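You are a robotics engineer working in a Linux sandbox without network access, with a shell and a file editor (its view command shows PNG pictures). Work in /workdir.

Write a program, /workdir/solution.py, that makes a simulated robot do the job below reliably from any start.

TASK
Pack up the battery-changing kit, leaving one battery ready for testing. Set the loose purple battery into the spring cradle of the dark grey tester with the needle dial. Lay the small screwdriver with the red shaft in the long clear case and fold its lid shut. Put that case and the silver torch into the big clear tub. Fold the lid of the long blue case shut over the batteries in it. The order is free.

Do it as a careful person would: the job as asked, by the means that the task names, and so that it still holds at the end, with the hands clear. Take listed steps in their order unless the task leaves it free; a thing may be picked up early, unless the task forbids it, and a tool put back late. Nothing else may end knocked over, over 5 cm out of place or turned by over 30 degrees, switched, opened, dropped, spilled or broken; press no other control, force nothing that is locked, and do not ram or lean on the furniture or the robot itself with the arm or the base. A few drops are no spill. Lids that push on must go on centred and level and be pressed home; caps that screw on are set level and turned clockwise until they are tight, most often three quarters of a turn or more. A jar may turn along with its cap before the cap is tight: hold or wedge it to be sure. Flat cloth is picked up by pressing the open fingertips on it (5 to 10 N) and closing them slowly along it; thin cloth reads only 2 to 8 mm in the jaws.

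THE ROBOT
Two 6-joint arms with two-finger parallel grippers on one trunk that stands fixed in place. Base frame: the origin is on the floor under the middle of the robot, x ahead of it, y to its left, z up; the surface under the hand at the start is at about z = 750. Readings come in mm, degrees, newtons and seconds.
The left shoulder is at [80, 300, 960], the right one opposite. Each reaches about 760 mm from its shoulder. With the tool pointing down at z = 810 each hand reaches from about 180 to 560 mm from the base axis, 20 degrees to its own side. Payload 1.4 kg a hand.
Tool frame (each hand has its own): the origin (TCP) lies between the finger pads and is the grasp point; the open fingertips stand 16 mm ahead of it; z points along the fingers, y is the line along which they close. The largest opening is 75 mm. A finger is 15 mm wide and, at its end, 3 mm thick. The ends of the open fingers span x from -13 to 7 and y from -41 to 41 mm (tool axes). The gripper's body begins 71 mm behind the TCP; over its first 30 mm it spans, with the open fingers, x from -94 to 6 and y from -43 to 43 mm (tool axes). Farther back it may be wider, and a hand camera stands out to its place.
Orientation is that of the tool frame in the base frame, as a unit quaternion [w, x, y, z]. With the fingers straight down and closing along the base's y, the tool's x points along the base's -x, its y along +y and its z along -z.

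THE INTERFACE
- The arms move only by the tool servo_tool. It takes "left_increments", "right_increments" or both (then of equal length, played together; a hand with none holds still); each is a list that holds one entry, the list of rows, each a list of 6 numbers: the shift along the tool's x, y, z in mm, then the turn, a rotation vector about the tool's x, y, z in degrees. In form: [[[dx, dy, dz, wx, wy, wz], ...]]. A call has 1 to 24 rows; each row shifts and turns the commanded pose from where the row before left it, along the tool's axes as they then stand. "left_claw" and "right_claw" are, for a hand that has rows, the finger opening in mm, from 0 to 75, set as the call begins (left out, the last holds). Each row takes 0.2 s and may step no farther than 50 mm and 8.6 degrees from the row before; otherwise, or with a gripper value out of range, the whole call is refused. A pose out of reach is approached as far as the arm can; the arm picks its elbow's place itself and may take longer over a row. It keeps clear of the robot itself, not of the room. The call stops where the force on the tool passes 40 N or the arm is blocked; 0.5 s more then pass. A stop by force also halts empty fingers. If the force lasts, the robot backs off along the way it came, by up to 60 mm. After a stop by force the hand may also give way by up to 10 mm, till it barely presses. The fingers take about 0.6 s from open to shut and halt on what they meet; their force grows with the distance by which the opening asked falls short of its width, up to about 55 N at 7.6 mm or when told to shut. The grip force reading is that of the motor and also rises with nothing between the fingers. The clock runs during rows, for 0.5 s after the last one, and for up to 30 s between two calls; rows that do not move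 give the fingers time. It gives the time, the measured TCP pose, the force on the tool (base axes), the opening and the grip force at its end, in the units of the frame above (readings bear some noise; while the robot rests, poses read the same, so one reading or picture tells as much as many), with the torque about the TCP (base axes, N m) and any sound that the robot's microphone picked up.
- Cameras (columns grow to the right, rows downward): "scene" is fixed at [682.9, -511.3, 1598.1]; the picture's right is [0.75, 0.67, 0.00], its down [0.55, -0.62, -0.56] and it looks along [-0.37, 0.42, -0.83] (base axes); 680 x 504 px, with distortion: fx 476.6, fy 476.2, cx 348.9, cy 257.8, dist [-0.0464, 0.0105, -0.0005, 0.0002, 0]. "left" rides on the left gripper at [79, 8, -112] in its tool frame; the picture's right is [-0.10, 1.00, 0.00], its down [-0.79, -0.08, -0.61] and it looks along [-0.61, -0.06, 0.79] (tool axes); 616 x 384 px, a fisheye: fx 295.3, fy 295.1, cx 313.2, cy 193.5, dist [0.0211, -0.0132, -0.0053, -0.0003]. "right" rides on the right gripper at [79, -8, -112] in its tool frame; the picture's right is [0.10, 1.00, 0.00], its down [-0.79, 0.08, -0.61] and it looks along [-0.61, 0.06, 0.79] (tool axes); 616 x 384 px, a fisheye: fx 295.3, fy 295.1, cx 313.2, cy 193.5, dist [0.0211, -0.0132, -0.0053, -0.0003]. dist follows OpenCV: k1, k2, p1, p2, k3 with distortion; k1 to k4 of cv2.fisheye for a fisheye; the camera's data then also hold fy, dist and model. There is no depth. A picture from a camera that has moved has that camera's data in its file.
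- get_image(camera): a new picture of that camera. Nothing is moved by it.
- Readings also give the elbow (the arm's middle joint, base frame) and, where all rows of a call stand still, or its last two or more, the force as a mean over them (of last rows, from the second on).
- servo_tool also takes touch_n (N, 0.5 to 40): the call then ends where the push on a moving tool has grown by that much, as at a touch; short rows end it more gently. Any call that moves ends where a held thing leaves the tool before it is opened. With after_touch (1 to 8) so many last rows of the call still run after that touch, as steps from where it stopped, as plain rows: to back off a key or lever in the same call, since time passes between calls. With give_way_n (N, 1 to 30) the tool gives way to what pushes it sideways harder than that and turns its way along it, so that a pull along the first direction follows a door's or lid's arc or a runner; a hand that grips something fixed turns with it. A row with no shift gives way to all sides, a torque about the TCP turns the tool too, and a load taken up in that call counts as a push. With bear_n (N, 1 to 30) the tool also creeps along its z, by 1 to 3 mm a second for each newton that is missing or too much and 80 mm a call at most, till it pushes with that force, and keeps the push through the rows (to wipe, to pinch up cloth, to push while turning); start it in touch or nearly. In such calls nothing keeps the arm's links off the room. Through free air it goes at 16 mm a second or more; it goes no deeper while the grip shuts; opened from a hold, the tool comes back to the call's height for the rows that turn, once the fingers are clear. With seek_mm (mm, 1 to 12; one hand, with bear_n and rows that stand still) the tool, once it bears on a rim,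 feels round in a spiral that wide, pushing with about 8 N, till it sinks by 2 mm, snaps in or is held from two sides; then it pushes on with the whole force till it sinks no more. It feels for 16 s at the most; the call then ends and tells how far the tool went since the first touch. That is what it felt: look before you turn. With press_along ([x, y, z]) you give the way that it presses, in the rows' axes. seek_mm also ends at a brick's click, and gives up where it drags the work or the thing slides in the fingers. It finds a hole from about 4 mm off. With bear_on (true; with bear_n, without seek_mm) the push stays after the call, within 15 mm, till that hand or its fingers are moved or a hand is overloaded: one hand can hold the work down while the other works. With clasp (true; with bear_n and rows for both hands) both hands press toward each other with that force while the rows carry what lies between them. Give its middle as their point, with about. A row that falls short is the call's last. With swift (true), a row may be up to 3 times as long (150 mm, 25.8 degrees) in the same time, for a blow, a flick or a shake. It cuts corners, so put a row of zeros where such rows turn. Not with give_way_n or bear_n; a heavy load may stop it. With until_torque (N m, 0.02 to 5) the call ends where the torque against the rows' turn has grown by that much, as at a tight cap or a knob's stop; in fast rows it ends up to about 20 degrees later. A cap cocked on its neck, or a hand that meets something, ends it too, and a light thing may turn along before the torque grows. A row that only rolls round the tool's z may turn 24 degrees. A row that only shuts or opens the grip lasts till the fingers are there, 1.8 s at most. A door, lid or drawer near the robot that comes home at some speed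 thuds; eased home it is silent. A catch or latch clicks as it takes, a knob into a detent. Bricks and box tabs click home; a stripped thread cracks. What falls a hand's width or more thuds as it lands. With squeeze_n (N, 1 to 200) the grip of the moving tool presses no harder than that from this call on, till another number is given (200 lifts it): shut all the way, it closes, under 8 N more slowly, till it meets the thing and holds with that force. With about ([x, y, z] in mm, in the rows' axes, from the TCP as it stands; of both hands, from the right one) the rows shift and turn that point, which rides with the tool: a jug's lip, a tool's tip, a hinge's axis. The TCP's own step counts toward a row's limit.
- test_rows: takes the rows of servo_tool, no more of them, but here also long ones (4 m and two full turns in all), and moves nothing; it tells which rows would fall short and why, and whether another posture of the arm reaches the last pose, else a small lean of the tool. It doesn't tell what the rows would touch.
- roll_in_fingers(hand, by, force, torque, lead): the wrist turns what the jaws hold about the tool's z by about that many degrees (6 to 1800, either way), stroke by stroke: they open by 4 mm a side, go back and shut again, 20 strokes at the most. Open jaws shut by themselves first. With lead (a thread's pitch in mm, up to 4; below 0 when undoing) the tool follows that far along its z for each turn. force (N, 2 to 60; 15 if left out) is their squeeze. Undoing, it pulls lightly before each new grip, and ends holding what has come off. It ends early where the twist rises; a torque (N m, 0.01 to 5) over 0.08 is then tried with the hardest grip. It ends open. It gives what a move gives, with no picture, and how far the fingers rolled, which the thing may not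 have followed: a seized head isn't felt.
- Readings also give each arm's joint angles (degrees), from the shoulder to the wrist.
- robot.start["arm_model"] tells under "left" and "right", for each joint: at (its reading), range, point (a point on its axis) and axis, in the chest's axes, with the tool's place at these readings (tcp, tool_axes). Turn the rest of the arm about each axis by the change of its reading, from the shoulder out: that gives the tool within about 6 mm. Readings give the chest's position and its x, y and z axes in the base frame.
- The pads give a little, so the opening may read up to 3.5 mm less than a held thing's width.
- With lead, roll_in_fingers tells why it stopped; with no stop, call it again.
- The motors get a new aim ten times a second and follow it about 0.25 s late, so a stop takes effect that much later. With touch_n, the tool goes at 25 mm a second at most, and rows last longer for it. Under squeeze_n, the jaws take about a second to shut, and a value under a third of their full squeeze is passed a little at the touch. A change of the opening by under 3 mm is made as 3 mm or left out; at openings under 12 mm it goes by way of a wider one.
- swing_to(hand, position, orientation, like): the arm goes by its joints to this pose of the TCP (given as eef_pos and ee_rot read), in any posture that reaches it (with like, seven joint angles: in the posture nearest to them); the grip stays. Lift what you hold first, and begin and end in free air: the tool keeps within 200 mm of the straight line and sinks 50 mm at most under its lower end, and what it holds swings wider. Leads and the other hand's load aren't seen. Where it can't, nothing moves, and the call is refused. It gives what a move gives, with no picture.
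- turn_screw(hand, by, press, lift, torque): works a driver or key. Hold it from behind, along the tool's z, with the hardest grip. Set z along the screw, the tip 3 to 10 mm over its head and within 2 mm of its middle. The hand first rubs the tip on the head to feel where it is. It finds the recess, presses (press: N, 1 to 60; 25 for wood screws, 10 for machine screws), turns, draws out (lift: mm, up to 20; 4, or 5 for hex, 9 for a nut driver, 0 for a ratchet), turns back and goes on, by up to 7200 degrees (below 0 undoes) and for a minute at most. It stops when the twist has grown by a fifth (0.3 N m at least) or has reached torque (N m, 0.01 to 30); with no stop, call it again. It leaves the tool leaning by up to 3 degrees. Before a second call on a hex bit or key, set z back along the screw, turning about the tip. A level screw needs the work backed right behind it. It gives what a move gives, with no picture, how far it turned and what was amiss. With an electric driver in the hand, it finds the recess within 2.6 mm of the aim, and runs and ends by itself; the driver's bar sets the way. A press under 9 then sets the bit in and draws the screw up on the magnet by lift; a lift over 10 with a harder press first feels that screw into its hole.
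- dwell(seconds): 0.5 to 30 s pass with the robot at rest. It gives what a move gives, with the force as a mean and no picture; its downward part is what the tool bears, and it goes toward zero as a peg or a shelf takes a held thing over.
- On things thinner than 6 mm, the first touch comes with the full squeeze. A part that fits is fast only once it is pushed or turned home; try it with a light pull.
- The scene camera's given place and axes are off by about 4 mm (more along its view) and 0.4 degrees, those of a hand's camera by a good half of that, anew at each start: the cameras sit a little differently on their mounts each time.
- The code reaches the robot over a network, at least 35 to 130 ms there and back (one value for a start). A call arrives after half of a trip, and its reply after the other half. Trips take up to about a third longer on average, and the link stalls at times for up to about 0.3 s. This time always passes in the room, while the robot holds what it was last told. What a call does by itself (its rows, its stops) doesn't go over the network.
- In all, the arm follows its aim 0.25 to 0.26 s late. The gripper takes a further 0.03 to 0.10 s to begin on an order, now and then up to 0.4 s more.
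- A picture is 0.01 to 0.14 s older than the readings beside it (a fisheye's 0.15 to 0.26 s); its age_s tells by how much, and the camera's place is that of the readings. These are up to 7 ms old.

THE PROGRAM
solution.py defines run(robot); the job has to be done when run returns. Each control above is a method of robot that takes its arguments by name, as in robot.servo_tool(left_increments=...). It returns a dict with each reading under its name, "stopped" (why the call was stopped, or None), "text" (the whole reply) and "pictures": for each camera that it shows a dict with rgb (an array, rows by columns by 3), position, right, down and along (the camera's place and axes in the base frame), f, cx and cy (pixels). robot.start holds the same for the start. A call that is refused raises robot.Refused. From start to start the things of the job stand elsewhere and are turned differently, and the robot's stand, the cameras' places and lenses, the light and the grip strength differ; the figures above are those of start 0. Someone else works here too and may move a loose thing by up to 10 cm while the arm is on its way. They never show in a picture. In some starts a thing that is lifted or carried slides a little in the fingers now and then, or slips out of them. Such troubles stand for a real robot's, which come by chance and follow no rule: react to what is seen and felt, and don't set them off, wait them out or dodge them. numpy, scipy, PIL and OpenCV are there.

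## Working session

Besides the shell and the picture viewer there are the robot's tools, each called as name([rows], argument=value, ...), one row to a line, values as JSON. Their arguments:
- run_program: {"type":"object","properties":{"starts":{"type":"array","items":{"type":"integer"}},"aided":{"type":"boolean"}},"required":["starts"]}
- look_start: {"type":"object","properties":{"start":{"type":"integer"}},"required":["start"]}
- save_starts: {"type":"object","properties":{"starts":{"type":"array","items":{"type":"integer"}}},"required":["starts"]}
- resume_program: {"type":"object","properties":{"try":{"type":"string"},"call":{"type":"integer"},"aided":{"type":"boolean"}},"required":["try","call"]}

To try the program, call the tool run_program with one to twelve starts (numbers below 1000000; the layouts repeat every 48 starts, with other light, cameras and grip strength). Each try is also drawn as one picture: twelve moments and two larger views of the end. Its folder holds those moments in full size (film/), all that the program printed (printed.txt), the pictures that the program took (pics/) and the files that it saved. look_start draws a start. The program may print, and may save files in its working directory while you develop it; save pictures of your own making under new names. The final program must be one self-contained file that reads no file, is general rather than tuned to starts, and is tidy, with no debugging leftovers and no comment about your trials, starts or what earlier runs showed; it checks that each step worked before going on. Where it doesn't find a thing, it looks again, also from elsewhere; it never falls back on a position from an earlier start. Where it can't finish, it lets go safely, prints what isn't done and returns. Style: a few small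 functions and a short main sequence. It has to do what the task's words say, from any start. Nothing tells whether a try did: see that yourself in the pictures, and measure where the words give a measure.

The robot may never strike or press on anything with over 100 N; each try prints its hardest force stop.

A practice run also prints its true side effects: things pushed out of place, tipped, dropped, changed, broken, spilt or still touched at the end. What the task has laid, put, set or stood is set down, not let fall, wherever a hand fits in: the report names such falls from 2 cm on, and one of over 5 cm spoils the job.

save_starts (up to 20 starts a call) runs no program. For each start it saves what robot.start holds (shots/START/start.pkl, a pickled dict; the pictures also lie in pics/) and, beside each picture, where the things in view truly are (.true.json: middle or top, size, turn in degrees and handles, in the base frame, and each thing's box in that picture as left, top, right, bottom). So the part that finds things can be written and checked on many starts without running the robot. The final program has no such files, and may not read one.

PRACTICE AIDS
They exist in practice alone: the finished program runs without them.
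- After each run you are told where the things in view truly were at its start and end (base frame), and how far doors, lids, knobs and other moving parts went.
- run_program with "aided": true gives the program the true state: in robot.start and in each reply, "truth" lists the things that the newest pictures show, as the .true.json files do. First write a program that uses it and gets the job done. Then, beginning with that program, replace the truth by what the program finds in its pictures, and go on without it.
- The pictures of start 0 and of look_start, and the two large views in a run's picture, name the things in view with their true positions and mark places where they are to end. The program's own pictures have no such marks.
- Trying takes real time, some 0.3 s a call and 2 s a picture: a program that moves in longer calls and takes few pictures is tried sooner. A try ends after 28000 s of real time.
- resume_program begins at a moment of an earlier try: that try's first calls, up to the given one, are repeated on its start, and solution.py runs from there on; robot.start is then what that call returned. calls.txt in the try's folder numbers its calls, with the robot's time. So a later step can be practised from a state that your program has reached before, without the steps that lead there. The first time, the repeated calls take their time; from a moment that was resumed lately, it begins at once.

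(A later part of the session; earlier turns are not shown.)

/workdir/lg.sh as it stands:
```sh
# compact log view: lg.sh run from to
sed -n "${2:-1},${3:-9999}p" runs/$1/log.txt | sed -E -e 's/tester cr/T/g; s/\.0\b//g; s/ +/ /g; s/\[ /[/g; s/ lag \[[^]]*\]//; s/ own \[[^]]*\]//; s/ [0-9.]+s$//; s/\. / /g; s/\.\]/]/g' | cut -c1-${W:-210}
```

```bash
cd /workdir && ls && wc -l src/* && bash lg.sh 051_start132 | grep -E "search|!!|==|approach" | head -120
```

```text
ba.py
bat.pkl
bl.sh
boxcal.py
build.py
ctx.sh
d1.txt
d2.txt
dev.py
e1.py
e10.py
e11.py
e12.py
e13.py
e14.py
e15.py
e16.py
e17.py
e2.py
e3.py
e4.py
e5.py
e6.py
e7.py
e8.py
e9.py
ed.py
ex1.py
ex10.py
ex2.py
ex3.py
ex4.py
ex5.py
ex6.py
ex7.py
ex8.py
ex9.py
ex_base.py
exp.py
fake.py
fit2.py
fitk.py
geo.py
kin.py
lg.sh
mont.py
o.txt
o1.txt
o2.txt
o_before.txt
orth.py
p005_0.pkl
p005_12.pkl
p005_7.pkl
p006.pkl
p1.py
par.sh
pics
reba.py
runs
seed.txt
shapefit.py
shots
solution.py
src
src_v1
src_v2
src_v3
src_v4
src_v5
src_v6
src_v7
src_v8
start0
t1.py
t10.py
t11.py
t12.py
t13.py
t14.py
t15.py
t16.py
t17.py
t18.py
t19.py
t2.py
t20.py
t21.py
t22.py
t3.py
t30.py
t31.py
t32.py
t33.py
t34.py
t35.py
t36.py
t37.py
t38.py
t39.py
t4.py
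t40.py
t41.py
t42.py
t43.py
t44.py
t45.py
t46.py
t47.py
t48.py
t5.py
t50.py
t51.py
t52.py
t53.py
t54.py
t55.py
t56.py
t57.py
t58.py
t59.py
t6.py
t60.py
t61.py
t62.py
t63.py
t64.py
t65.py
t66.py
t67.py
t68.py
t69.py
t7.py
t70.py
t71.py
t72.py
t73.py
t74.py
t75.py
t76.py
t77.py
t78.py
t79.py
t8.py
t9.py
torch.pkl
tr.py
tubfit.pkl
tubfit2.pkl
v
v117.png
   95 src/a_geometry.py
  114 src/b_chain.py
  226 src/c_views.py
  157 src/d_room.py
   93 src/e_things.py
  148 src/f_finding.py
  167 src/g_arm.py
  173 src/h_bench.py
  249 src/i_carry.py
  347 src/j_steps.py
   37 src/k_main.py
  129 src/z_dev.py
 1935 total
== survey t 0 call 0
 search ['SCREWDRIVER'] (286.3 51 750) yaw 60.3 agree 0.96 moved
 search ['TORCH'] (301.6 -193.4 750) yaw -91.2 agree 0.71 moved
 search ['BATTERY'] (695.5 221.7 750) yaw 38.3 agree 0.79 moved
 search ['CLEAR_OPEN'] (496.4 211.4 750) yaw -107.6 agree 0.81 moved
 search ['BLUE_OPEN'] (441.6 -398.6 750) yaw -89.9 agree 0.78 moved
 search ['TESTER'] (605.6 89 750) yaw -90.3 agree 0.94 moved
 search ['TUB'] (481.6 -128.3 750) yaw 90.1 agree 0.97 moved
== state shut_blue_case at call 25
== shut_blue_case t 39.3 call 25
 approach right blue case holding None cost 0 goal (515.2 -397.8 832.6) x [-95.6 23.7 -17.4] z [16.9 -4.2 -98.5]
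 search ['BLUE_OPEN'] (441.6 -398.6 750) yaw -90.2 agree 0.75 moved [0 -0 -0.2]
 search ['BLUE_SHUT'] (442.1 -398.7 750) yaw -90.1 agree 0.79 moved [0.5 -0.1 0 ]
== state stow_screwdriver at call 40
== stow_screwdriver t 69.9 call 40
 approach left screwdriver holding None cost 0 goal (278.9 38 767.5) x [-49.5 -86.9 0 ] z [0 0 -100]
 search ['SCREWDRIVER'] (286 51.8 750) yaw 60.1 agree 0.96 moved [-0.2 0.8 -0.2]
 search ['SCREWDRIVER'] (287.1 52.1 750) yaw 60.9 agree 0.93 moved [1.1 0.3 0.8]
 approach left clear case holding screwdriver cost 3 goal (491.4 228.2 772.2) x [30.3 95.3 -0.2] z [16.5 -5.4 -98.5]
 search ['CLEAR_OPEN'] (496 211.9 750) yaw -107.7 agree 0.80 moved [-0.4 0.5 -0.1]
 search ['CLEAR_OPEN'] (496 211.5 750) yaw -107.6 agree 0.75 moved [0 -0.4 0.1]
== state shut_clear_case at call 71
== shut_clear_case t 113 call 71
 approach left clear case holding None cost 1.7 goal (560.3 190.8 826.4) x [-67.4 72.5 -14.2] z [17 -3.5 -98.5]
 search ['CLEAR_OPEN'] (495 211.4 750) yaw -108 agree 0.77 moved [-0.9 -0.1 -0.5]
 search ['CLEAR_SHUT'] (493.6 211.7 750) yaw -108 agree 0.93 moved [-1.4 0.3 -0 ]
== state load_battery at call 86
== load_battery t 135.6 call 86
 approach left battery holding None cost 4.6 goal (680.2 214.2 769.5) x [-55.3 -66.8 -49.8] z [59.6 10.1 -79.7]
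 search ['BATTERY'] (695.3 221.4 750) yaw 37.8 agree 0.92 moved [-0.2 -0.3 -0.5]
 search ['BATTERY'] (695.8 220.9 750) yaw 38.4 agree 0.86 moved [0.5 -0.4 0.6]
 approach left tester holding battery cost 3.6 goal (598.8 107.3 790.2) x [35.8 92.7 -11.1] z [56.7 -31.1 -76.3]
 search ['TESTER'] (605.3 88.6 750) yaw -90.6 agree 0.96 moved [-0.4 -0.4 -0.3]
 search ['TESTER'] (605.6 88.6 750) yaw -90.8 agree 0.90 moved [0.3 -0 -0.2]
 search ['TESTER'] (605.5 89.6 750) yaw -91.5 agree 0.74 moved [-0.1 1 -0.7]
 search ['TESTER'] (605.4 86.4 750) yaw -89.3 agree 0.75 moved [-0 -3.1 2.2]
 search ['TESTER'] (604.6 78.1 750) yaw -86 agree 0.96 moved [-0.9 -8.3 3.3]
 search ['BATTERY'] (604.3 79 763.8) yaw -88.5 agree 0.88 moved [2.6 2.9 0.6]
 approach left tester holding None cost 3.1 goal (600.7 81.9 787.3) x [3.5 -98.2 18.8] z [18.3 -17.9 -96.7]
 search ['TESTER'] (604.7 78 750) yaw -86 agree 0.96 moved [0.1 -0.1 0 ]
 search ['TESTER'] (604.5 78 750) yaw -85.8 agree 0.96 moved [-0.2 0 0.1]
 search ['TESTER'] (604.7 79.1 750) yaw -86.5 agree 0.97 moved [0.2 1.1 -0.6]
 search ['BATTERY'] (606.4 79.3 760.9) yaw -87.3 agree 0.93 moved [2.2 0.8 1.6]
== state stow_case at call 154
== stow_case t 229 call 154
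 approach left clear case holding None cost 0 goal (501.7 236.4 772) x [-31 -95.1 0 ] z [0 0 -100]
 search ['CLEAR_SHUT'] (494.2 211.1 750) yaw -107.8 agree 0.93 moved [0.6 -0.6 0.2]
 search ['CLEAR_SHUT'] (494.3 211.3 750) yaw -107.5 agree 0.92 moved [0.1 0.2 0.3]
 approach left None holding clear case cost 0 goal (367.3 111.1 770.3) x [-94 34.2 -0 ] z [0 -0 -100]
 approach right clear case holding None cost 0 goal (317.5 129.6 771.9) x [92.2 -33.8 -19.1] z [-17.9 6.6 -98.2]
 search ['TUB'] (529.5 -175.1 750) yaw 50.4 agree 0.27 moved [47.8 -46.7 -39.7]
 search ['CLEAR_SHUT'] (341.5 120.8 750) yaw 159.7 agree 0.91 moved [1 -0.4 -0.2]
 search ['CLEAR_SHUT'] (341.2 120.7 750) yaw 159.4 agree 0.95 moved [-0.3 -0.1 -0.2]
 approach right tub holding clear case cost 2.3 goal (506.1 -117.6 784) x [-98.2 3.1 -18.7] z [18.9 17.1 -96.7]
 search ['TUB'] (484.4 -134.9 750) yaw 80.6 agree 0.22 moved [2.8 -6.6 -9.5]
!! stow_case: the tub is not where it was
 search ['TUB'] (596.5 -155.2 750) yaw 14.6 agree 0.21 moved [114.9 -26.9 -75.5]
 search ['TUB'] (523 -143.7 750) yaw 24.1 agree 0.25 moved [41.4 -15.4 -66 ]
 search ['TUB'] (528.1 -146.2 750) yaw 119.1 agree 0.23 moved [46.4 -17.8 29 ]
 search ['TUB'] (532.4 -161.5 750) yaw 35.8 agree 0.31 moved [50.7 -33.1 -54.3]
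 search ['TUB'] (530.1 -147.5 750) yaw 116.6 agree 0.26 moved [48.4 -19.2 26.5]
!! stow_case: the tub is nowhere to be seen
 search ['TUB'] (530.2 -170.2 750) yaw 54.7 agree 0.27 moved [48.6 -41.8 -35.4]
 search ['TUB'] (559 -215.7 750) yaw 19 agree 0.31 moved [77.4 -87.4 -71.1]
 search ['TUB'] (557.9 -224 750) yaw 15.9 agree 0.33 moved [76.3 -95.7 -74.2]
 search ['TUB'] (528.9 -159.1 750) yaw 38.7 agree 0.26 moved [47.3 -30.8 -51.4]
 search ['TUB'] (533.3 -162.3 750) yaw 36.9 agree 0.32 moved [51.7 -34 -53.2]
!! stow_case: the tub is nowhere to be seen
 search ['TUB'] (598.5 -154.8 750) yaw 14.1 agree 0.22 moved [116.8 -26.4 -76 ]
 search ['TUB'] (485.3 -135.1 750) yaw 89 agree 0.11 moved [3.7 -6.7 -1.1]
 search ['TUB'] (527.3 -159.5 750) yaw 39.7 agree 0.21 moved [45.7 -31.1 -50.4]
 search ['TUB'] (533.1 -162.4 750) yaw 34.4 agree 0.28 moved [51.4 -34.1 -55.7]
 search ['TUB'] (530.1 -163.2 750) yaw 42.8 agree 0.28 moved [48.4 -34.8 -47.3]
!! stow_case: the tub is nowhere to be seen
== state put_back at call 242
== put_back t 353 call 242
 approach right None holding clear case cost 0.3 goal (280 128.4 771.4) x [92.3 -33.6 -18.9] z [-17.8 6.5 -98.2]
== state stow_torch at call 253
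== stow_torch t 371.9 call 253
 search ['TUB'] (480.8 -124.9 750) yaw 90.5 agree 0.08 moved [-0.8 3.4 0.4]
 search ['TUB'] (522.4 -142.9 750) yaw 23.9 agree 0.22 moved [40.7 -14.5 -66.2]
 search ['TUB'] (483.1 -133.8 750) yaw 90.3 agree 0.13 moved [1.4 -5.5 0.2]
 search ['TUB'] (482.7 -129.3 750) yaw 85.1 agree 0.11 moved [1 -1 -5]
 search ['TUB'] (553.7 -164.5 750) yaw 89.5 agree 0.96 moved [72 -36.1 -0.6]
 approach right torch holding None cost 0 goal (301.5 -199 769.9) x [-2 -98.1 -19.1] z [0.4 19.1 -98.2]
 search ['TORCH'] (301.1 -193.4 750) yaw -91.3 agree 0.73 moved [-0.5 -0 -0.2]
 search ['TORCH'] (301 -194.5 750) yaw -91 agree 0.64 moved [-0.2 -1.1 0.3]
 approach right tub holding torch cost 1.3 goal (561.2 -208.6 778.4) x [-98.1 0.8 -19.2] z [19.2 -0.2 -98.1]
 search ['TUB'] (554.1 -164.3 750) yaw 89.4 agree 0.91 moved [0.4 0.2 -0.1]
 search ['TUB'] (553.9 -164.6 750) yaw 89.7 agree 0.96 moved [-0.2 -0.3 0.3]
== state return_tub at call 298
== return_tub t 440.8 call 298
== state stow_case_ at call 298
== stow_case t 440.8 call 298
 approach right clear case holding None cost 1.2 goal (278.1 126.9 771.8) x [92.7 -32.4 -19 ] z [-14.3 16.3 -97.6]
 search ['CLEAR_SHUT'] (301.3 120 750) yaw 159.8 agree 0.90 moved [-0 0.8 0.2]
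 search ['CLEAR_SHUT'] (300.6 119.5 750) yaw 160.3 agree 0.92 moved [-0.7 -0.4 0.5]
 approach right tub holding clear case cost 13.6 goal (564.5 -140.6 785) x [2.8 -98.2 -18.6] z [17.1 18.8 -96.7]
 search ['TUB'] (554 -164.8 750) yaw 89.6 agree 0.97 moved [0.1 -0.2 -0.1]
 search ['TUB'] (553.7 -164.9 750) yaw 89.8 agree 0.99 moved [-0.3 -0.1 0.3]
!! stow_case: something is in the way of the clear case
 search ['TORCH'] (237.9 -635 757) yaw -92.3 agree 0.37 moved [-329.9 -426.6 88 ]
 search ['TORCH'] (561.9 -204.9 757) yaw 179.3 agree 0.19 moved [-5.8 3.5 -0.4]
 search ['TORCH'] (860.8 -627.4 757) yaw -92.3 agree 0.43 moved [293.1 -419 87.9]
 search ['TORCH'] (861.1 -627.1 757) yaw -92.4 agree 0.42 moved [293.4 -418.7 87.8]
 search ['TORCH'] (861.1 -627.1 757) yaw -92.4 agree 0.42 moved [293.4 -418.7 87.8]
 search ['TORCH'] (238.2 -637.4 757) yaw -92.2 agree 0.38 moved [-329.6 -429 88 ]
 search ['TORCH'] (561.8 -204.6 757) yaw 179.6 agree 0.19 moved [-5.9 3.8 -0.1]
 search ['TORCH'] (860.8 -627 757) yaw -91.9 agree 0.41 moved [293 -418.6 88.4]
 search ['TORCH'] (860.7 -626.8 757) yaw -91.9 agree 0.41 moved [292.9 -418.4 88.3]
 search ['TORCH'] (860.7 -626.8 757) yaw -91.9 agree 0.41 moved [292.9 -418.4 88.3]
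!! stow_case: the torch is nowhere to be seen
 search ['TORCH'] (238.4 -636.3 757) yaw -92.4 agree 0.37 moved [-329.4 -427.9 87.8]
 search ['TORCH'] (238.3 37.3 757) yaw -92.3 agree 0.32 moved [-329.4 245.7 88 ]
 search ['TORCH'] (860.4 -626.9 757) yaw -92.2 agree 0.42 moved [292.7 -418.5 88 ]
 search ['TORCH'] (860.2 -626.6 757) yaw -92.2 agree 0.42 moved [292.5 -418.2 88.1]
 search ['TORCH'] (860.2 -626.6 757) yaw -92.2 agree 0.42 moved [292.5 -418.2 88.1]
!! stow_case: the torch is nowhere to be seen
 search ['TORCH'] (238.3 -637.2 757) yaw -92.3 agree 0.36 moved [-329.4 -428.8 87.9]
 search ['TORCH'] (238.3 38.4 757) yaw -92.3 agree 0.32 moved [-329.4 246.8 87.9]
```

```bash
cd /workdir && cat src/h_bench.py src/k_main.py
```

```text
# ---------------------------------------------------------------- the bench: both arms and the things

class Grasp(NamedTuple):
    """How a thing is taken across its length."""
    stations: tuple     # where along it
    height: float       # of the gripped line above its underside
    depth: float        # how far ahead of the TCP that line lies
    width: float
    opening: float      # of the jaws as they come down round it
    release: float      # of the jaws as they let it go
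    rolls: tuple        # how far the hand may lean sideways as it picks
    weight: float = 0   # in newtons
    keep_off: float = 0  # how far the fingers stay from its middle


class Thing:
    """A thing of the job; sure is the agreement from which a sighting of it counts."""

    def __init__(self, name, kind, sure, grasp=None):
        self.name, self.kind, self.sure, self.grasp = name, kind, sure, grasp
        self.pose, self.known, self.contents, self.vain_searches = None, False, [], 0
        self.drift = np.zeros(3)        # how far the robot's own work has shifted it

    def move_to(self, pose, dragged=False):
        """Notes a new pose; a leap that was not dragged is taken for someone else's doing."""
        for thing in self.contents:
            thing.move_to(pose @ inv(self.pose) @ thing.pose)
        if self.pose is not None and (dragged or norm(pose[:3, 3] - self.pose[:3, 3]) < 30):
            self.drift += pose[:3, 3] - self.pose[:3, 3]
        self.pose = pose

    def lay(self, line, base):
        """Notes that it lies on a floor of the given height, under the line along which it was held."""
        self.move_to(shift([*line[:2, 3], base]) @ turn(heading(line[:3, 0]) * Z))

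    def find(self, views, area=None, margin=0.0, freedoms=FLAT):
        """Looks for it within the area, or else round its last place, and tells whether it was seen."""
        base, hints = (TABLE, []) if self.pose is None else (self.pose[2, 3], [self.pose])
        reach = 115 + np.ptp(self.kind.bulk[:, 0]) / 2
        area = area or (self.pose[:2, 3] - reach, self.pose[:2, 3] + reach)
        sighting = search(self.kind, views, area, base, hints, freedoms)
        if sighting.agreement < self.sure + margin:
            return False
        self.move_to(sighting.pose)
        self.known = True
        return True

    def find_in_place(self, views):
        """Tells whether it can be made out just where it is expected."""
        sighting = fit_outline(self.kind, self.pose, views)
        if sighting.agreement > self.sure - 0.15:
            self.move_to(sighting.pose)
        return sighting.agreement > self.sure - 0.15

    def points(self):
        return apply(self.pose, self.kind.bulk)

    def as_load(self, hold):
        """Its shape in the frame of the tool that holds it."""
        corners = np.vstack([part[0] for part in self.kind.parts])
        return balls(apply(hold @ shift(-self.grasp.height * Z), np.vstack([corners[::3], self.kind.bulk[::13]])))


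class Bench:
    LOOKOUTS = np.array([           # joint angles from which either hand overlooks its half of the table
        (8, 5, 105, 84, 90, 0), (48, 22, 84, 80, 80, 25), (25, 36, 64, 72, 100, -15),
        (3, 24, 86, 52, 90, -65), (-20, 16, 94, 78, 84, 5)])
    PARKED = np.array([-68, 21, 90, 68, 90, 0])

    def __init__(self, robot):
        self.robot, self.arms = robot, [Arm(robot, side) for side in ("left", "right")]
        self.screwdriver = Thing("screwdriver", SCREWDRIVER, 0.65, Grasp((-15, -40), 6.5, 11, 13, 28, 23, (0, 10, 20)))
        self.torch = Thing("torch", TORCH, 0.45, Grasp((-20, -45, 5), 17, 3, 30, 46, 38, (0, 12, 24), 1.9))
        self.battery = Thing("battery", BATTERY, 0.6, Grasp((-15, -10, 0, 12), 7, 12.5, 14, 25, 19, (0, 10, 20, 30)))
        self.clear_case = Thing("clear case", CLEAR_OPEN, 0.5, Grasp((26, -26, 38, -38), 14, 8, 68, 75, 75, (0, 6, 12), 0.9, 18))
        self.blue_case = Thing("blue case", BLUE_OPEN, 0.5)
        self.tester = Thing("tester", TESTER, 0.55)
        self.tub = Thing("tub", TUB, 0.55)
        self.things = [value for value in vars(self).values() if isinstance(value, Thing)]
        self.calibration = self.area = self.at_work = None

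    def survey(self):
        """Shows the table to both hands' cameras, calibrates the arms on these pictures and finds the things."""
        views = []
        for arm in self.arms[::-1]:
            own = [View(self.robot.start["pictures"][arm.side], arm.chain, arm.links)]
            for lookout in self.LOOKOUTS:
                arm.swing(lookout)
                own.append(self.picture(arm))
            arm.swing(self.PARKED)
            find_fingertips(arm.chain, own)
            views += own
        views.append(self.picture())
        self.calibration = Calibration([arm.chain for arm in self.arms], views)
        self.area = work_area(views)
        for thing in self.things:
            thing.find(views, self.area)

    def use(self, arm):
        """Gets the other arm out of the way."""
        if self.at_work not in (arm, None):
            self.at_work.swing(self.PARKED)
        self.at_work = arm

    def stand_clear(self):
        self.use(None)

    def picture(self, arm=None):
        camera = arm.side if arm else "scene"
        picture = self.robot.get_image(camera=camera)["pictures"][camera]
        if not arm:
            return View(picture)
        arm.read(camera_pose(picture) @ inv(arm.chain.mount), arm.motors)
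        return View(picture, arm.chain, arm.links, arm.gap)

    def look(self, arm):
        """A view from a hand's camera, which also serves to keep the calibration up to date."""
        view = self.picture(arm)
        self.calibration.add(view)
        if arm.held:
            view.hide(placed(arm.pose @ arm.hold @ shift(-arm.held.grasp.height * Z), balls(arm.held.kind.bulk, 4)))
        return view

    def overlook(self):
        """A view from the scene camera."""
        view = self.picture()
        view.pose = self.calibration.survey[-1].pose
        for arm in self.arms:
            view.hide(arm.body())
        return view

    def locate(self, *needed):
        """Looks again for all things whose place is not known, since they may be needed or in the way."""
        for thing in self.things:
            if not thing.known and (thing in needed or thing.vain_searches < 2) and not self.seek(thing):
                thing.vain_searches += 1
        for thing in needed:
            if not thing.known:
                raise Trouble(f"the {thing.name} is nowhere to be seen")

    def seek(self, thing):
        """Looks for a thing from more and more places."""
        last_place = np.array([400, 1, TABLE]) if thing.pose is None else thing.pose[:3, 3]
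        views = []
        for arm in [arm for arm in self.arms if arm.held] or sorted(self.arms, key=lambda arm: norm(arm.chain.points[0] - last_place)):
            self.use(arm)
            for lookout in sorted(self.LOOKOUTS, key=lambda q: norm(arm.chain.forward(q)[0][:3, 3] - last_place)):
                arm.swing(lookout, claw=None if arm.held else 75)
                views += [self.look(arm)]
                if len(views) > 1 and thing.find(views + [self.overlook()], self.area, margin=0.15):
                    return True
        return thing.find(views + [self.overlook()], self.area)

    def confirm(self, thing, views):
        """Checks that a thing is still about where it was, and gives the small correction of its pose."""
        before, points = thing.pose, thing.points()
        thing.known = thing.find(views, margin=-0.15) and norm(thing.points() - points, axis=1).max() < 15
        if not thing.known:
            raise Trouble(f"the {thing.name} is not where it was")
        return thing.pose @ inv(before)

    def mind_others(self, views, *own):
        """Makes sure that none of the other things on the table has been moved, maybe into the way."""
        for thing in self.things:
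            if thing.known and thing not in own and thing.pose[2, 3] < TABLE + 1:
                before, agreement = thing.pose, fit_outline(thing.kind, thing.pose, views).agreement
                if agreement < thing.sure and thing.find(views, margin=max(0.65, agreement + 0.25) - thing.sure):
                    if norm(difference(thing.pose, before)[:3]) > 15:
                        raise Trouble(f"the {thing.name} has been moved")
                    thing.move_to(before)

    def room(self, *without):
        return Room([thing.points() for thing in self.things if thing.known and thing not in without])
# ---------------------------------------------------------------- the job

JOB = {     # each step with its words and the step that it has to wait for
    Bench.survey: ("find the things", None),
    shut_blue_case: ("shut the blue case", Bench.survey),
    stow_screwdriver: ("lay the screwdriver in the clear case", Bench.survey),
    shut_clear_case: ("shut the clear case", stow_screwdriver),
    load_battery: ("set the battery into the tester", Bench.survey),
    stow_case: ("put the clear case into the tub", shut_clear_case),
    stow_torch: ("put the torch into the tub", Bench.survey),
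    return_tub: ("push the tub back to its place", Bench.survey),
}


def attempt(bench, step, tries=4):
    """Takes a step, beginning it anew after trouble, and tells whether it got done."""
    for _ in range(tries):
        try:
            step(bench)
            return True
        except (Trouble, bench.robot.Refused) as trouble:
            print(f"{step.__name__}: {trouble}")
    return False


def run(robot):
    bench, done = Bench(robot), {None}
    for step in 2 * list(JOB):
        if step not in done and JOB[step][1] in done:
            if attempt(bench, step):
                done.add(step)
            else:
                attempt(bench, put_back)
    attempt(bench, Bench.stand_clear)
    for step in JOB:
        if step not in done:
            print("Not done:", JOB[step][0])
```

```bash
cd /workdir && cat src/i_carry.py src/j_steps.py
```

```text
# ---------------------------------------------------------------- planning to pick and place

BUDGET = 45
VIA_TABLE = Route(9)        # stands for laying a thing down somewhere else first


class Plan(NamedTuple):
    """A hold is the pose, in the tool's frame, of the line along which a thing is gripped."""
    cost: float
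    arm: Arm
    hold: np.ndarray
    route: Route


class Detour(NamedTuple):
    cost: float
    plan: Plan
    pose: np.ndarray


class Spots(NamedTuple):
    """Where a thing may be laid: (cost, pose) pairs, the height of the floor there, and the room round it.

    sequel is a pose that the thing is to be brought to from there, rolls are the (cost, angle)
    pairs by which the hand has to lean sideways, and it has to grip behind the station.
    """
    poses: list
    floor: float
    room: Room
    sequel: np.ndarray = None
    rolls: tuple = ()
    station: float = np.inf


def both_ways(values):
    return np.unique([sign * value for value in values for sign in (1, -1)])


def holds(grasp):
    """The ways to hold a thing, as (cost, hold) pairs."""
    for x, flip, pitch in itertools.product(grasp.stations, (0, 180), both_ways((0, 11, 22, 32, 42))):
        hold = shift(grasp.depth * Z) @ inv(shift(x * X) @ turn(pitch * Y) @ turn(flip * Z) @ DOWN)
        covered = apply(inv(hold), [[5, 0, 16], [6, 0, 0], [-5, 0, 16], [-20, 0, 1]])[:, 0]
        if not grasp.keep_off or min(covered * np.sign(x)) > grasp.keep_off:
            yield abs(abs(x) - abs(grasp.stations[0])) / 20 + (pitch / 20) ** 2, hold


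def tools_at(thing, poses, hold, rolls):
    """The tool's poses with the held thing at each of the poses and the hand leaning sideways by each roll."""
    leans = np.array([shift(thing.grasp.height * Z) @ turn(roll * X) @ inv(hold) for roll in rolls])
    return (np.array(poses)[:, None] @ leans).reshape(-1, 4, 4)


def pick_route(arm, thing, pose, hold, room, budget):
    rolls = both_ways(thing.grasp.rolls)
    wanted = tools_at(thing, [pose], hold, rolls)
    goals = raised(wanted, hand_shape(thing.grasp.width + 2), pose[2, 3] + 1)
    shallow = (goals - wanted)[:, 2, 3] / abs(apply(inv(hold), [[5, 0, 16], [-5, 0, 16]])[:, 2].min())
    costs = np.where(shallow < 0.65, 5 * (rolls / rolls.max()) ** 2 + 12 * shallow ** 2, np.inf)
    return best_route(arm.chain, costs, goals, hand_shape(thing.grasp.opening), room, budget)


def place_route(arm, thing, hold, spots, budget):
    if apply(inv(hold), thing.grasp.depth * Z)[0] > spots.station:
        return None
    hand, load = hand_shape(thing.grasp.release), thing.as_load(hold)
    ease, most = (25, 43) if max(thing.grasp.rolls) > 15 else (13, 27)
    leans = spots.rolls or [((roll / ease) ** 2, roll) for roll in (0, 10, 19, 27, 35, 43) if roll <= most]
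    roll_costs, rolls = zip(*{(cost, sign * roll) for cost, roll in leans for sign in (1, -1)})
    costs, poses = zip(*spots.poses)
    costs = np.add.outer(costs, roll_costs).ravel()
    goals = raised(tools_at(thing, poses, hold, rolls), np.vstack([hand, load]), spots.floor)
    if spots.sequel is not None:
        ends = tools_at(thing, [spots.sequel], hold, rolls)
        costs = costs + np.where(arm.chain.may_reach(shift(-8 * arm.inward(ends[0])) @ ends),
                                 spots.room.crowding(ends, hand[hand[:, 2] < -5]), np.inf)
    brushing = load + 0.1 * (load.mean(0) - load)
    return best_route(arm.chain, costs, goals, np.vstack([hand, brushing]), spots.room, budget, balls(load[:, :3], 2))


def plan_carry(bench, thing, spots, budget=BUDGET, detour=VIA_TABLE):
    """The best arm, hold and way to pick a thing up so that it can be laid on one of the spots."""
    room = bench.room(thing)

    def rate(option, budget):
        arm, hold = option
        pick = pick_route(arm, thing, thing.pose, hold, room, budget) or detour
        place = pick and place_route(arm, thing, hold, spots, budget - pick.cost)
        return place and Plan(pick.cost + place.cost, arm, hold, pick)

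    return cheapest([(cost, (arm, hold)) for arm in bench.arms for cost, hold in holds(thing.grasp)], rate, budget)


def plan_pick(bench, thing, pose, room):
    """The best arm, hold and way to get the jaws round a thing at a pose."""
    def rate(option, budget):
        route = pick_route(option[0], thing, pose, option[1], room, budget)
        return route and Plan(route.cost, *option, route)

    plan = cheapest([(2 * cost, (arm, hold)) for arm in bench.arms for cost, hold in holds(thing.grasp)], rate, 2 * BUDGET)
    if not plan:
        raise Trouble(f"neither hand reaches the {thing.name}")
    return plan


def table_spots(bench, thing, arm, hold):
    """For each way that a thing may point, the nearest free places on the table where an arm can have it with a hold."""
    room, (edge, _), shape, spots = bench.room(thing), bench.area[0], balls(thing.kind.bulk[::7], 10), []
    for yaw in range(0, 360, 20):
        poses = np.array([flat_pose(*where) for where in lattice(edge + np.arange(60, 400, 40), np.arange(-400, 410, 40), [yaw])])
        costs = room.crowding(poses, shape) + [norm(difference(pose, thing.pose) / [150, 150, 150, 90, 90, 90]) for pose in poses]
        costs[~arm.chain.may_reach(shift(-25 * arm.inward(thing.pose)) @ tools_at(thing, poses, hold, [0]))] = np.inf
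        spots += [(costs[i], poses[i]) for i in np.argsort(costs)[:8]]
    return Spots(spots, TABLE, room)


def plan_detour(bench, thing, plan):
    """A plan to lay a thing where the plan's arm can take it with the plan's hold, and that spot."""
    spots = table_spots(bench, thing, plan.arm, plan.hold)

    def rate(pose, budget):
        pick = pick_route(plan.arm, thing, pose, plan.hold, spots.room, budget)
        first = pick and plan_carry(bench, thing, spots._replace(poses=[(0, pose)]), budget - pick.cost, None)
        return first and Detour(first.cost + pick.cost, first, pose)

    return cheapest(spots.poses, rate, BUDGET)


# ---------------------------------------------------------------- picking and placing

SQUEEZE = 30
FOLDED = 143        # the elbow's angle from which the arm is too stiff to rest a fingertip on the table


def approach(bench, arm, thing, route, close_look=True, claw=None):
    """Goes down a route till just short of its goal, looking at the thing that it leads to; gives the corrected goal."""
    bench.use(arm)
    arm.swing(arm.chain.motors_for(route.top)[0], claw=None if arm.held else 75)
    arm.anchor()
    views = [bench.look(arm), bench.overlook()]
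    bench.mind_others(views, thing, arm.held)
    change = bench.confirm(thing, views) if thing else np.eye(4)
    if claw is not None:
        arm.set_jaws(claw)
    arm.way_out = [route.top]
    arm.chain.tried.append(route.goal)
    arm.slide(change @ route.near, rest=2)
    if thing and close_look:
        change = bench.confirm(thing, [bench.look(arm), bench.overlook()]) @ change
    arm.way_out = [change @ route.near, route.top]
    arm.settle(change @ route.near, tolerance=2)
    return change @ route.goal


def pick(bench, thing, plan):
    arm, grasp = plan.arm, thing.grasp
    goal = approach(bench, arm, thing, plan.route, claw=grasp.opening)
    if arm.motors[2] > FOLDED:
        goal = raised(goal, hand_shape(grasp.opening), thing.pose[2, 3] + 2.5)
    arm.slide(goal, pace=8)
    if arm.settle(goal) > 5:
        raise Trouble(f"the jaws do not get round the {thing.name}")
    if lowest(goal, hand_shape(grasp.opening)) < thing.pose[2, 3]:
        arm.press(shift(-2 * Z) @ goal, -2 * Z)     # the lower fingertip has to follow the table to get under the thing
    else:
        arm.relax()
    arm.send([arm.aim], claw=0, squeeze_n=SQUEEZE)
    if not grasp.width - 5 < arm.gap < grasp.width + 3:
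        arm.set_jaws(grasp.opening)
        thing.known = False
        raise Trouble(f"the jaws missed the {thing.name}")
    line = inv(arm.pose) @ thing.pose @ shift(grasp.height * Z)
    along, across = unit(line[:3, 0] * [1, 0, 1]), np.sign(line[1, 1]) * Y
    centred = line[:3, 3] - line[:3, 1] * line[1, 3] / line[1, 1]
    arm.take(thing, frame([along, across, np.cross(along, across)], centred))
    arm.way_out = [shift(20 * Z) @ arm.pose] + arm.way_out[1:]


def let_go(arm, base):
    """Opens the jaws as far as there is room for them, and notes where the thing now lies."""
    thing, line = arm.held, arm.pose @ arm.hold
    arm.take(None)
    thing.lay(line, base)
    arm.set_jaws(thing.grasp.release)
    if arm.gap < thing.grasp.release - 2:
        arm.set_jaws(arm.gap)


def lower(arm, goal):
    """Tells whether the load got to its floor; if it has tipped in the fingers, a light grip lets it swing back level."""
    arm.follow(between(arm.pose, goal, 8))
    if arm.settle(goal, tolerance=2, tries=2) > 5:
        arm.set_jaws(0, squeeze_n=6)
        if arm.settle(goal, tolerance=3) > 12:
            arm.set_jaws(0, squeeze_n=SQUEEZE)
            return False
    return True


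def bring(bench, arm, spots, target):
    """Carries the load till just short of one of the spots, and gives the tool's pose there."""
    route = place_route(arm, arm.held, arm.hold, spots, np.inf)
    if not route:
        raise Trouble(f"there is no way to lay the {arm.held.name} down as it is held")
    return approach(bench, arm, target, route)


def put_down(bench, arm, spots, target=None):
    thing = arm.held
    if not lower(arm, bring(bench, arm, spots, target)):
        for other in target.contents if target else []:
            other.known = False
        raise Trouble(f"something is in the way of the {thing.name}")
    let_go(arm, spots.floor)
    arm.withdraw(rest=2)
    view = bench.look(arm)
    thing.known = (thing.find_in_place([view]) or (thing is bench.torch and gleams(view, thing.pose))
                   or thing.find([view], margin=-0.15))
    if not thing.known:
        raise Trouble(f"the {thing.name} is not to be seen where it was laid")


def put_back(bench):
    """Lays whatever is in a hand back on the table."""
    for arm in bench.arms:
        if arm.held:
            spots = table_spots(bench, arm.held, arm, arm.hold)
            spots.poses.append((0, flat_pose(*arm.held.pose[:2, 3], heading(arm.held.pose[:3, 0]))))
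            put_down(bench, arm, spots)


def take_up(bench, thing, spots):
    """Gets a thing into a hand that can lay it on one of the spots, and gives that hand's arm."""
    for arm in bench.arms:
        if arm.held is thing and place_route(arm, thing, arm.hold, spots, np.inf):
            return arm
    put_back(bench)
    bench.locate(thing)
    plan = plan_carry(bench, thing, spots)
    if plan and plan.route.goal is None:
        detour = plan_detour(bench, thing, plan)
        if detour:
            pick(bench, thing, detour.plan)
            put_down(bench, detour.plan.arm, Spots([(0, detour.pose)], TABLE, bench.room(thing)))
        plan = plan_carry(bench, thing, spots, detour=None)
    if not plan:
        raise Trouble(f"neither hand can take the {thing.name} to its place")
    pick(bench, thing, plan)
    return plan.arm
# ---------------------------------------------------------------- the steps of the job

CASE_FLOOR, TUB_FLOOR, CRADLE_FLOOR = TABLE + 4, TABLE + 7, TABLE + 10
PLATE, SEAT = 25, 17        # in the tester's frame: the x of the plus contact and the z of a seated battery's axis
TILT = 18                   # of the battery as its plus end goes in
ASTRIDE = Grasp((0,), 7, 21, 9, 9, 9, (0, 10, 19, 27, 35, 43))      # the fingertips on the battery's shoulders


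def either_end(pose):
    return [pose, pose @ turn(180 * Z)]


def stow(bench, thing, holder, half_size, choose_spots):
    """Lays a thing into a holder of the given half length and width, unless it lies there already."""
    def inside():
        return np.all(abs(apply(inv(holder.pose), thing.points())[:, :2]) < half_size)

    bench.locate(holder, thing)
    if not inside():
        spots = choose_spots(bench)
        put_down(bench, take_up(bench, thing, spots), spots, holder)
    if not inside():
        raise Trouble(f"the {thing.name} does not lie in the {holder.name}")
    holder.contents.append(thing)


def screwdriver_spots(bench):
    poses = [(cost, pose) for cost, y in ((0, -8), (0.7, -14)) for pose in either_end(bench.clear_case.pose @ shift([0, y, 4]))]
    return Spots(poses, CASE_FLOOR, bench.room(bench.screwdriver))


def stow_screwdriver(bench):
    stow(bench, bench.screwdriver, bench.clear_case, (106, 34), screwdriver_spots)
    bench.things.remove(bench.screwdriver)


class Stroke(NamedTuple):
    """A route to behind an open lid, and the poses that lead from there down onto the shut lid."""
    cost: float
    arm: Arm
    route: Route
    arc: np.ndarray


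def plan_stroke(bench, case, size):
    _, width, height = size
    tips = np.array([apply(case.pose @ hinge(width, height, angle), [0, 13 - width / 2, height + 10])
                     for angle in np.linspace(120, 0, 13)])
    hand, room, others = hand_shape(0), bench.room(), bench.room(case)

    def rate(option, budget):
        arm, yaw, lean = option
        bearing = heading(tips[6] - arm.chain.points[0])
        arc = np.array([shift(tip) for tip in tips - tips[6]]) @ leaning(arm.chain, tips[6], bearing + yaw, lean) @ shift(-15 * Z)
        cost = max(arm.chain.reach(pose)[1] for pose in arc[4::4]) + others.crowding(arc, hand).max()
        route = route_to(arm.chain, arc[0], hand, room, budget - cost) if cost < budget else None
        return route and Stroke(cost + route.cost, arm, route, arc)

    return cheapest([((lean / 15) ** 2 + abs(yaw) / 100, (arm, yaw, lean)) for arm in bench.arms
                     for yaw in both_ways((0, 35, 70, 100)) for lean in (0, 10, 20, 30, 40)], rate, BUDGET)


def shut_lid(bench, case, size, shut):
    bench.locate(case)
    stroke = plan_stroke(bench, case, size)
    if not stroke:
        raise Trouble(f"neither hand can get behind the lid of the {case.name}")
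    arm = stroke.arm
    arc = approach(bench, arm, case, stroke.route, close_look=False, claw=0) @ inv(stroke.arc[0]) @ stroke.arc
    arm.slide(arc[0], pace=12)
    arm.way_out = [raised(arc[-1], hand_shape(0), FREE_AIR)]
    arm.follow(arc[1:])
    latched = "click" in arm.reply["text"] or any(
        arm.press(shift(-4 * Z) @ arc[-1], -force * Z) < 1 or "click" in arm.reply["text"] for force in (4, 8, 12))
    arm.way_out = [shift(30 * Z) @ arc[-1], stroke.route.top]
    arm.withdraw(rest=2)
    arm.set_jaws(75)
    views = [bench.look(arm), bench.overlook()]
    case.kind = max(case.kind, shut, key=lambda kind: fit_outline(kind, case.pose, views).agreement)
    case.known = case.find(views[:1])
    if case.kind is not shut or not latched:
        raise Trouble(f"the lid of the {case.name} is not shut")


def shut_clear_case(bench):
    shut_lid(bench, bench.clear_case, CLEAR_SIZE, CLEAR_SHUT)


def shut_blue_case(bench):
    shut_lid(bench, bench.blue_case, BLUE_SIZE, BLUE_SHUT)


RIM = Grasp((0,), 108, 0, 14, 40, 40, (0, 6, 12))


def drag_tub(bench, move):
    """Slides the tub over the table by its rim."""
    tub, rim = bench.tub, Thing("tub", TUB, 0, RIM)
    put_back(bench)
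    side = min((tub.pose @ turn(angle * Z) for angle in range(0, 360, 90)), key=lambda side: side[0, 1])
    plan = plan_pick(bench, rim, side @ shift([0, 109, 0]) @ turn(-10 * X), bench.room())
    arm, goal = plan.arm, approach(bench, plan.arm, tub, plan.route, close_look=False, claw=RIM.opening)
    arm.slide(goal, pace=8)
    arm.settle(goal)
    arm.set_jaws(0, squeeze_n=15)
    arm.way_out = [shift(move) @ pose for pose in arm.way_out]
    try:
        arm.slide(shift(move) @ goal, pace=6, rest=2)
    finally:
        arm.set_jaws(RIM.opening)
        tub.move_to(arm.pose @ inv(goal) @ tub.pose, dragged=True)
        tub.lay(tub.pose, TABLE)
        tub.known = False
    bench.locate(tub)


def reach_tub(bench, plan):
    """Gives the outcome of plan(), having pulled the tub nearer if there was none."""
    tub, here, outcome = bench.tub, bench.tub.pose, plan()
    room, shape = bench.room(tub, *tub.contents), balls(tub.kind.bulk, 4)
    arm = min(bench.arms, key=lambda arm: norm(arm.chain.points[0] - here[:3, 3]))
    for length, angle in itertools.product((30, 55, 80, 105), (0, 25, -25, 50, -50)):
        move = apply(turn(angle * Z), length * arm.inward(here))
        if not outcome and room.clearance(between(here, shift(move) @ here, 15), shape).min() > 0:
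            tub.move_to(shift(0.8 * move) @ here)
            helps = plan()
            tub.move_to(here)
            if helps:
                drag_tub(bench, move)
                outcome = plan()
                break
    if not outcome:
        raise Trouble("neither hand reaches into the tub")
    return outcome


def return_tub(bench):
    if norm(bench.tub.drift) > 35:
        drag_tub(bench, -bench.tub.drift)


def case_spots(bench, side):
    poses = [(cost, pose) for cost, y in ((0, -12), (1.5, -24)) for pose in either_end(bench.tub.pose @ turn(side * Z) @ shift([0, y, 7]))]
    return Spots(poses, TUB_FLOOR, bench.room(bench.clear_case))


def torch_spots(bench, case_pose):
    """Places on the tub's floor beside a case that has the given pose."""
    case, tub = bench.clear_case, bench.tub
    lengthwise = 90 * round(heading((inv(tub.pose) @ case_pose)[:3, 0]) / 90)
    side = min((lengthwise, lengthwise + 180), key=lambda side: apply(inv(tub.pose @ turn(side * Z)), case_pose[:3, 3])[1])
    poses = [(abs(x) / 30, pose) for x in (-14, 0, 14) for y in (44, 54, 64)
             for pose in either_end(tub.pose @ turn(side * Z) @ shift([x, y, 7]))]
    others = [thing.points() for thing in bench.things if thing not in (case, bench.torch) and thing.known]
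    return Spots(poses, TUB_FLOOR, Room(others + [apply(case_pose, case.kind.bulk)]))


class Side(NamedTuple):
    cost: float
    angle: float


def choose_case_spots(bench):
    """The case's places on that side of the tub which also leaves a good way in for the torch."""
    def rate(side, budget):
        spots = case_spots(bench, side)
        first = plan_carry(bench, bench.clear_case, spots, budget)
        second = first and plan_carry(bench, bench.torch, torch_spots(bench, spots.poses[0][1]), budget - first.cost)
        return second and Side(first.cost + second.cost, side)

    bench.locate(bench.torch)
    side = reach_tub(bench, lambda: cheapest([(0, 90), (0, 270), (3, 0), (3, 180)], rate, 1.4 * BUDGET))
    return case_spots(bench, side.angle)


def choose_torch_spots(bench):
    reach_tub(bench, lambda: plan_carry(bench, bench.torch, torch_spots(bench, bench.clear_case.pose)))
    return torch_spots(bench, bench.clear_case.pose)


def stow_case(bench):
    stow(bench, bench.clear_case, bench.tub, (125, 125), choose_case_spots)


def stow_torch(bench):
    stow(bench, bench.torch, bench.tub, (125, 125), choose_torch_spots)


def in_cradle(tester, x, z, tilt, y=0.0):
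    """The battery's pose with the middle of its plus end at x, y and z and its minus end raised by tilt."""
    return tester.pose @ shift([x, y, z]) @ turn(tilt * Y) @ shift([-25, 0, -7])


def off_seat(bench):
    """How far the battery's minus and plus ends are from their seats, along the tester's axes."""
    ends = apply(inv(bench.tester.pose) @ bench.battery.pose, [[-25, 0, 7], [25, 0, 7]])
    return ends - [[PLATE - 50, 0, SEAT], [PLATE, 0, SEAT]]


def between_contacts(bench):
    return np.all(abs(off_seat(bench)) < [[4, 6, 13], [4, 6, 10]])


def past_spring(bench):
    return between_contacts(bench) and off_seat(bench)[0, 2] < 8


def on_cradle(bench):
    return np.all(abs(off_seat(bench)) < 18) and not any(arm.held is bench.battery for arm in bench.arms)


def rises_freely(bench, arm, move):
    """Lifts the hand a little out of the cradle and tells whether the tester stayed; if not, goes back down."""
    start, before = arm.pose, bench.look(arm)
    arm.slide(shift(move) @ start, pace=3, rest=5)
    if not came_along(apply(bench.tester.pose, block((-50, -22, 20), (50, 18, 20), 1)), before, bench.look(arm)):
        return True
    arm.slide(start, pace=3, rest=5)
    return False


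def slip_out(bench, arm):
    """Lets go of the battery and draws the fingers out gently, as one of them may stick between it and a rail."""
    if arm.held:
        let_go(arm, CRADLE_FLOOR + 2)
    elif arm.gap > bench.battery.grasp.width - 3:       # the battery has forced its way between the fingertips
        arm.set_jaws(bench.battery.grasp.release)
    arm.send(6 * [arm.aim])
    fingers = arm.pose[:3, 2]
    for steep in (0.5, 0, 1.5, 0):
        if rises_freely(bench, arm, 18 * unit(steep * Z - fingers)):
            break
    arm.way_out[0] = shift(15 * unit(Z - fingers)) @ arm.pose
    arm.withdraw()


def meet_plate(bench, arm, grip):
    """Slides the battery along the cradle till it nudges the plate; gives the grip, corrected if it has slid in the fingers."""
    tester = bench.tester
    for lift in (2, 3.5, 3.5, 2, 2):
        before = tester.pose
        arm.slide(in_cradle(tester, PLATE + 2, SEAT + lift, TILT) @ grip, pace=3, rest=2)
        bench.confirm(tester, [bench.look(arm)])
        touched = apply(inv(before), tester.pose[:3, 3])[0] > 0.8
        beyond = apply(inv(tester.pose) @ arm.pose @ inv(grip), [25, 0, 7])[0] - PLATE
        if touched and abs(beyond) < 2:
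            return grip
        if touched or beyond > 1:
            grip = shift(beyond * X) @ grip
    raise Trouble("the battery does not get to the plate")


def insert_battery(bench):
    """Sets the battery's plus end against the cradle's plate and levels it, which pushes the spring back."""
    battery, tester = bench.battery, bench.tester
    if norm(tester.drift) > 38:
        raise Trouble("another try would push the tester out of its place")
    entry = PLATE - 6, SEAT + 3, TILT
    spots = Spots([(0, in_cradle(tester, *entry))], CRADLE_FLOOR, bench.room(battery),
                  in_cradle(tester, PLATE + 6, SEAT + 2, 3), ((0, 42), (2, 36)), station=-6)
    arm = take_up(bench, battery, spots)
    goal = bring(bench, arm, spots, tester)
    grip = inv(in_cradle(tester, *entry)) @ goal
    arm.slide(shift(7 * Z) @ goal, pace=8)
    arm.settle(shift(7 * Z) @ goal)
    arm.slide(goal, pace=3)
    arm.settle(goal, tolerance=2, tries=2)
    grip = meet_plate(bench, arm, grip)
    push = apply(tester.pose, [0.15, 0.15 * np.sign(goal[:3, 2] @ tester.pose[:3, 1]), -1]) - tester.pose[:3, 3]
    levelling = [in_cradle(tester, PLATE + 1, SEAT, tilt) @ grip for tilt in (TILT, TILT, 16, 14, 12, 10, 8, 7)]
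    arm.follow(levelling, forces=[force * push for force in (1, 2, 3, 4, 5, 6, 6, 6)], rest=2)
    for _ in range(4):
        if arm.pose[2, 3] > levelling[-1][2, 3] - 1.5:
            arm.send(3 * [arm.aim + arm.chain.strain(arm.motors, 2 * push)])
    slip_out(bench, arm)


def free_battery(bench):
    """Lays a battery that lies askew in the cradle back on the table, unless the spring has hold of it."""
    battery = bench.battery
    plan = plan_pick(bench, battery, battery.pose, bench.room(battery))
    pick(bench, battery, plan)
    if rises_freely(bench, plan.arm, 16 * Z):
        put_back(bench)
    else:
        slip_out(bench, plan.arm)


def plan_press(bench):
    """The best arm and route to bring the fingertips astride the battery in its seat."""
    seat = in_cradle(bench.tester, PLATE, SEAT, 0)
    return plan_pick(bench, Thing("cradle", BATTERY, 0, ASTRIDE), seat, bench.room(bench.battery))


def inspect_cradle(bench):
    """Finds the battery in pictures from two sides, which tell its height too."""
    tester, battery, plan, views = bench.tester, bench.battery, plan_press(bench), []
    arm, top = plan.arm, plan.route.top
    bench.use(arm)
    for distance in (130, 0):
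        arm.swing(arm.chain.motors_for(shift(distance * arm.inward(top)) @ top)[0], claw=75)
        views.append(bench.look(arm))
    tester.known, battery.known = tester.find(views), battery.find(views, freedoms=LOOSE)
    if not (tester.known and battery.known):
        raise Trouble("the battery is not to be seen in the tester")
    if between_contacts(bench):
        at_plate = shift(-off_seat(bench)[1, 0] * tester.pose[:3, 0]) @ battery.pose
        battery.pose = fit_outline(BATTERY, at_plate, views, LOOSE[1:], (5, 3, 3, 3)).pose


def press_battery(bench):
    """Presses the battery down with the fingertips astride it, nearer to its higher end; tells whether it felt seated."""
    plan, tester = plan_press(bench), bench.tester
    arm = plan.arm
    minus, plus = off_seat(bench)
    _, y, z = (minus + plus) / 2
    goal = approach(bench, arm, tester, plan.route, claw=ASTRIDE.opening)
    along, across = tester.pose[:3, 0], tester.pose[:3, 1]
    goal = shift(np.clip(1.5 * (plus[2] - minus[2]), -10, 10) * along + np.clip(y, -1.5, 1.5) * across) @ goal
    fingers = unit(goal[:3, 2] - along * (along @ goal[:3, 2]))
    astride = shift((y - np.clip(y, -1.5, 1.5)) * across + z * Z) @ goal
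    arm.slide(shift(-10 * fingers) @ astride, pace=8)
    arm.settle(shift(-10 * fingers) @ astride)
    arm.slide(astride, pace=4)
    above = arm.press(goal, 8 * unit(fingers / 2 - Z))
    arm.relax()
    slip_out(bench, arm)
    return -8 < above < 0


def load_battery(bench):
    battery, tester = bench.battery, bench.tester
    bench.locate(tester, battery)
    if on_cradle(bench) and not past_spring(bench):
        free_battery(bench)
    if not on_cradle(bench):
        insert_battery(bench)
    allowed = 1.0
    for _ in range(4):
        inspect_cradle(bench)
        heights = off_seat(bench)[:, 2]
        if not past_spring(bench):
            break
        if heights.mean() < allowed and heights.max() < allowed + 2.2:
            return
        allowed += 1.7 if press_battery(bench) else 0.4     # the pictures alone hardly tell the last millimetres
    raise Trouble("the battery does not sit in the cradle")
```

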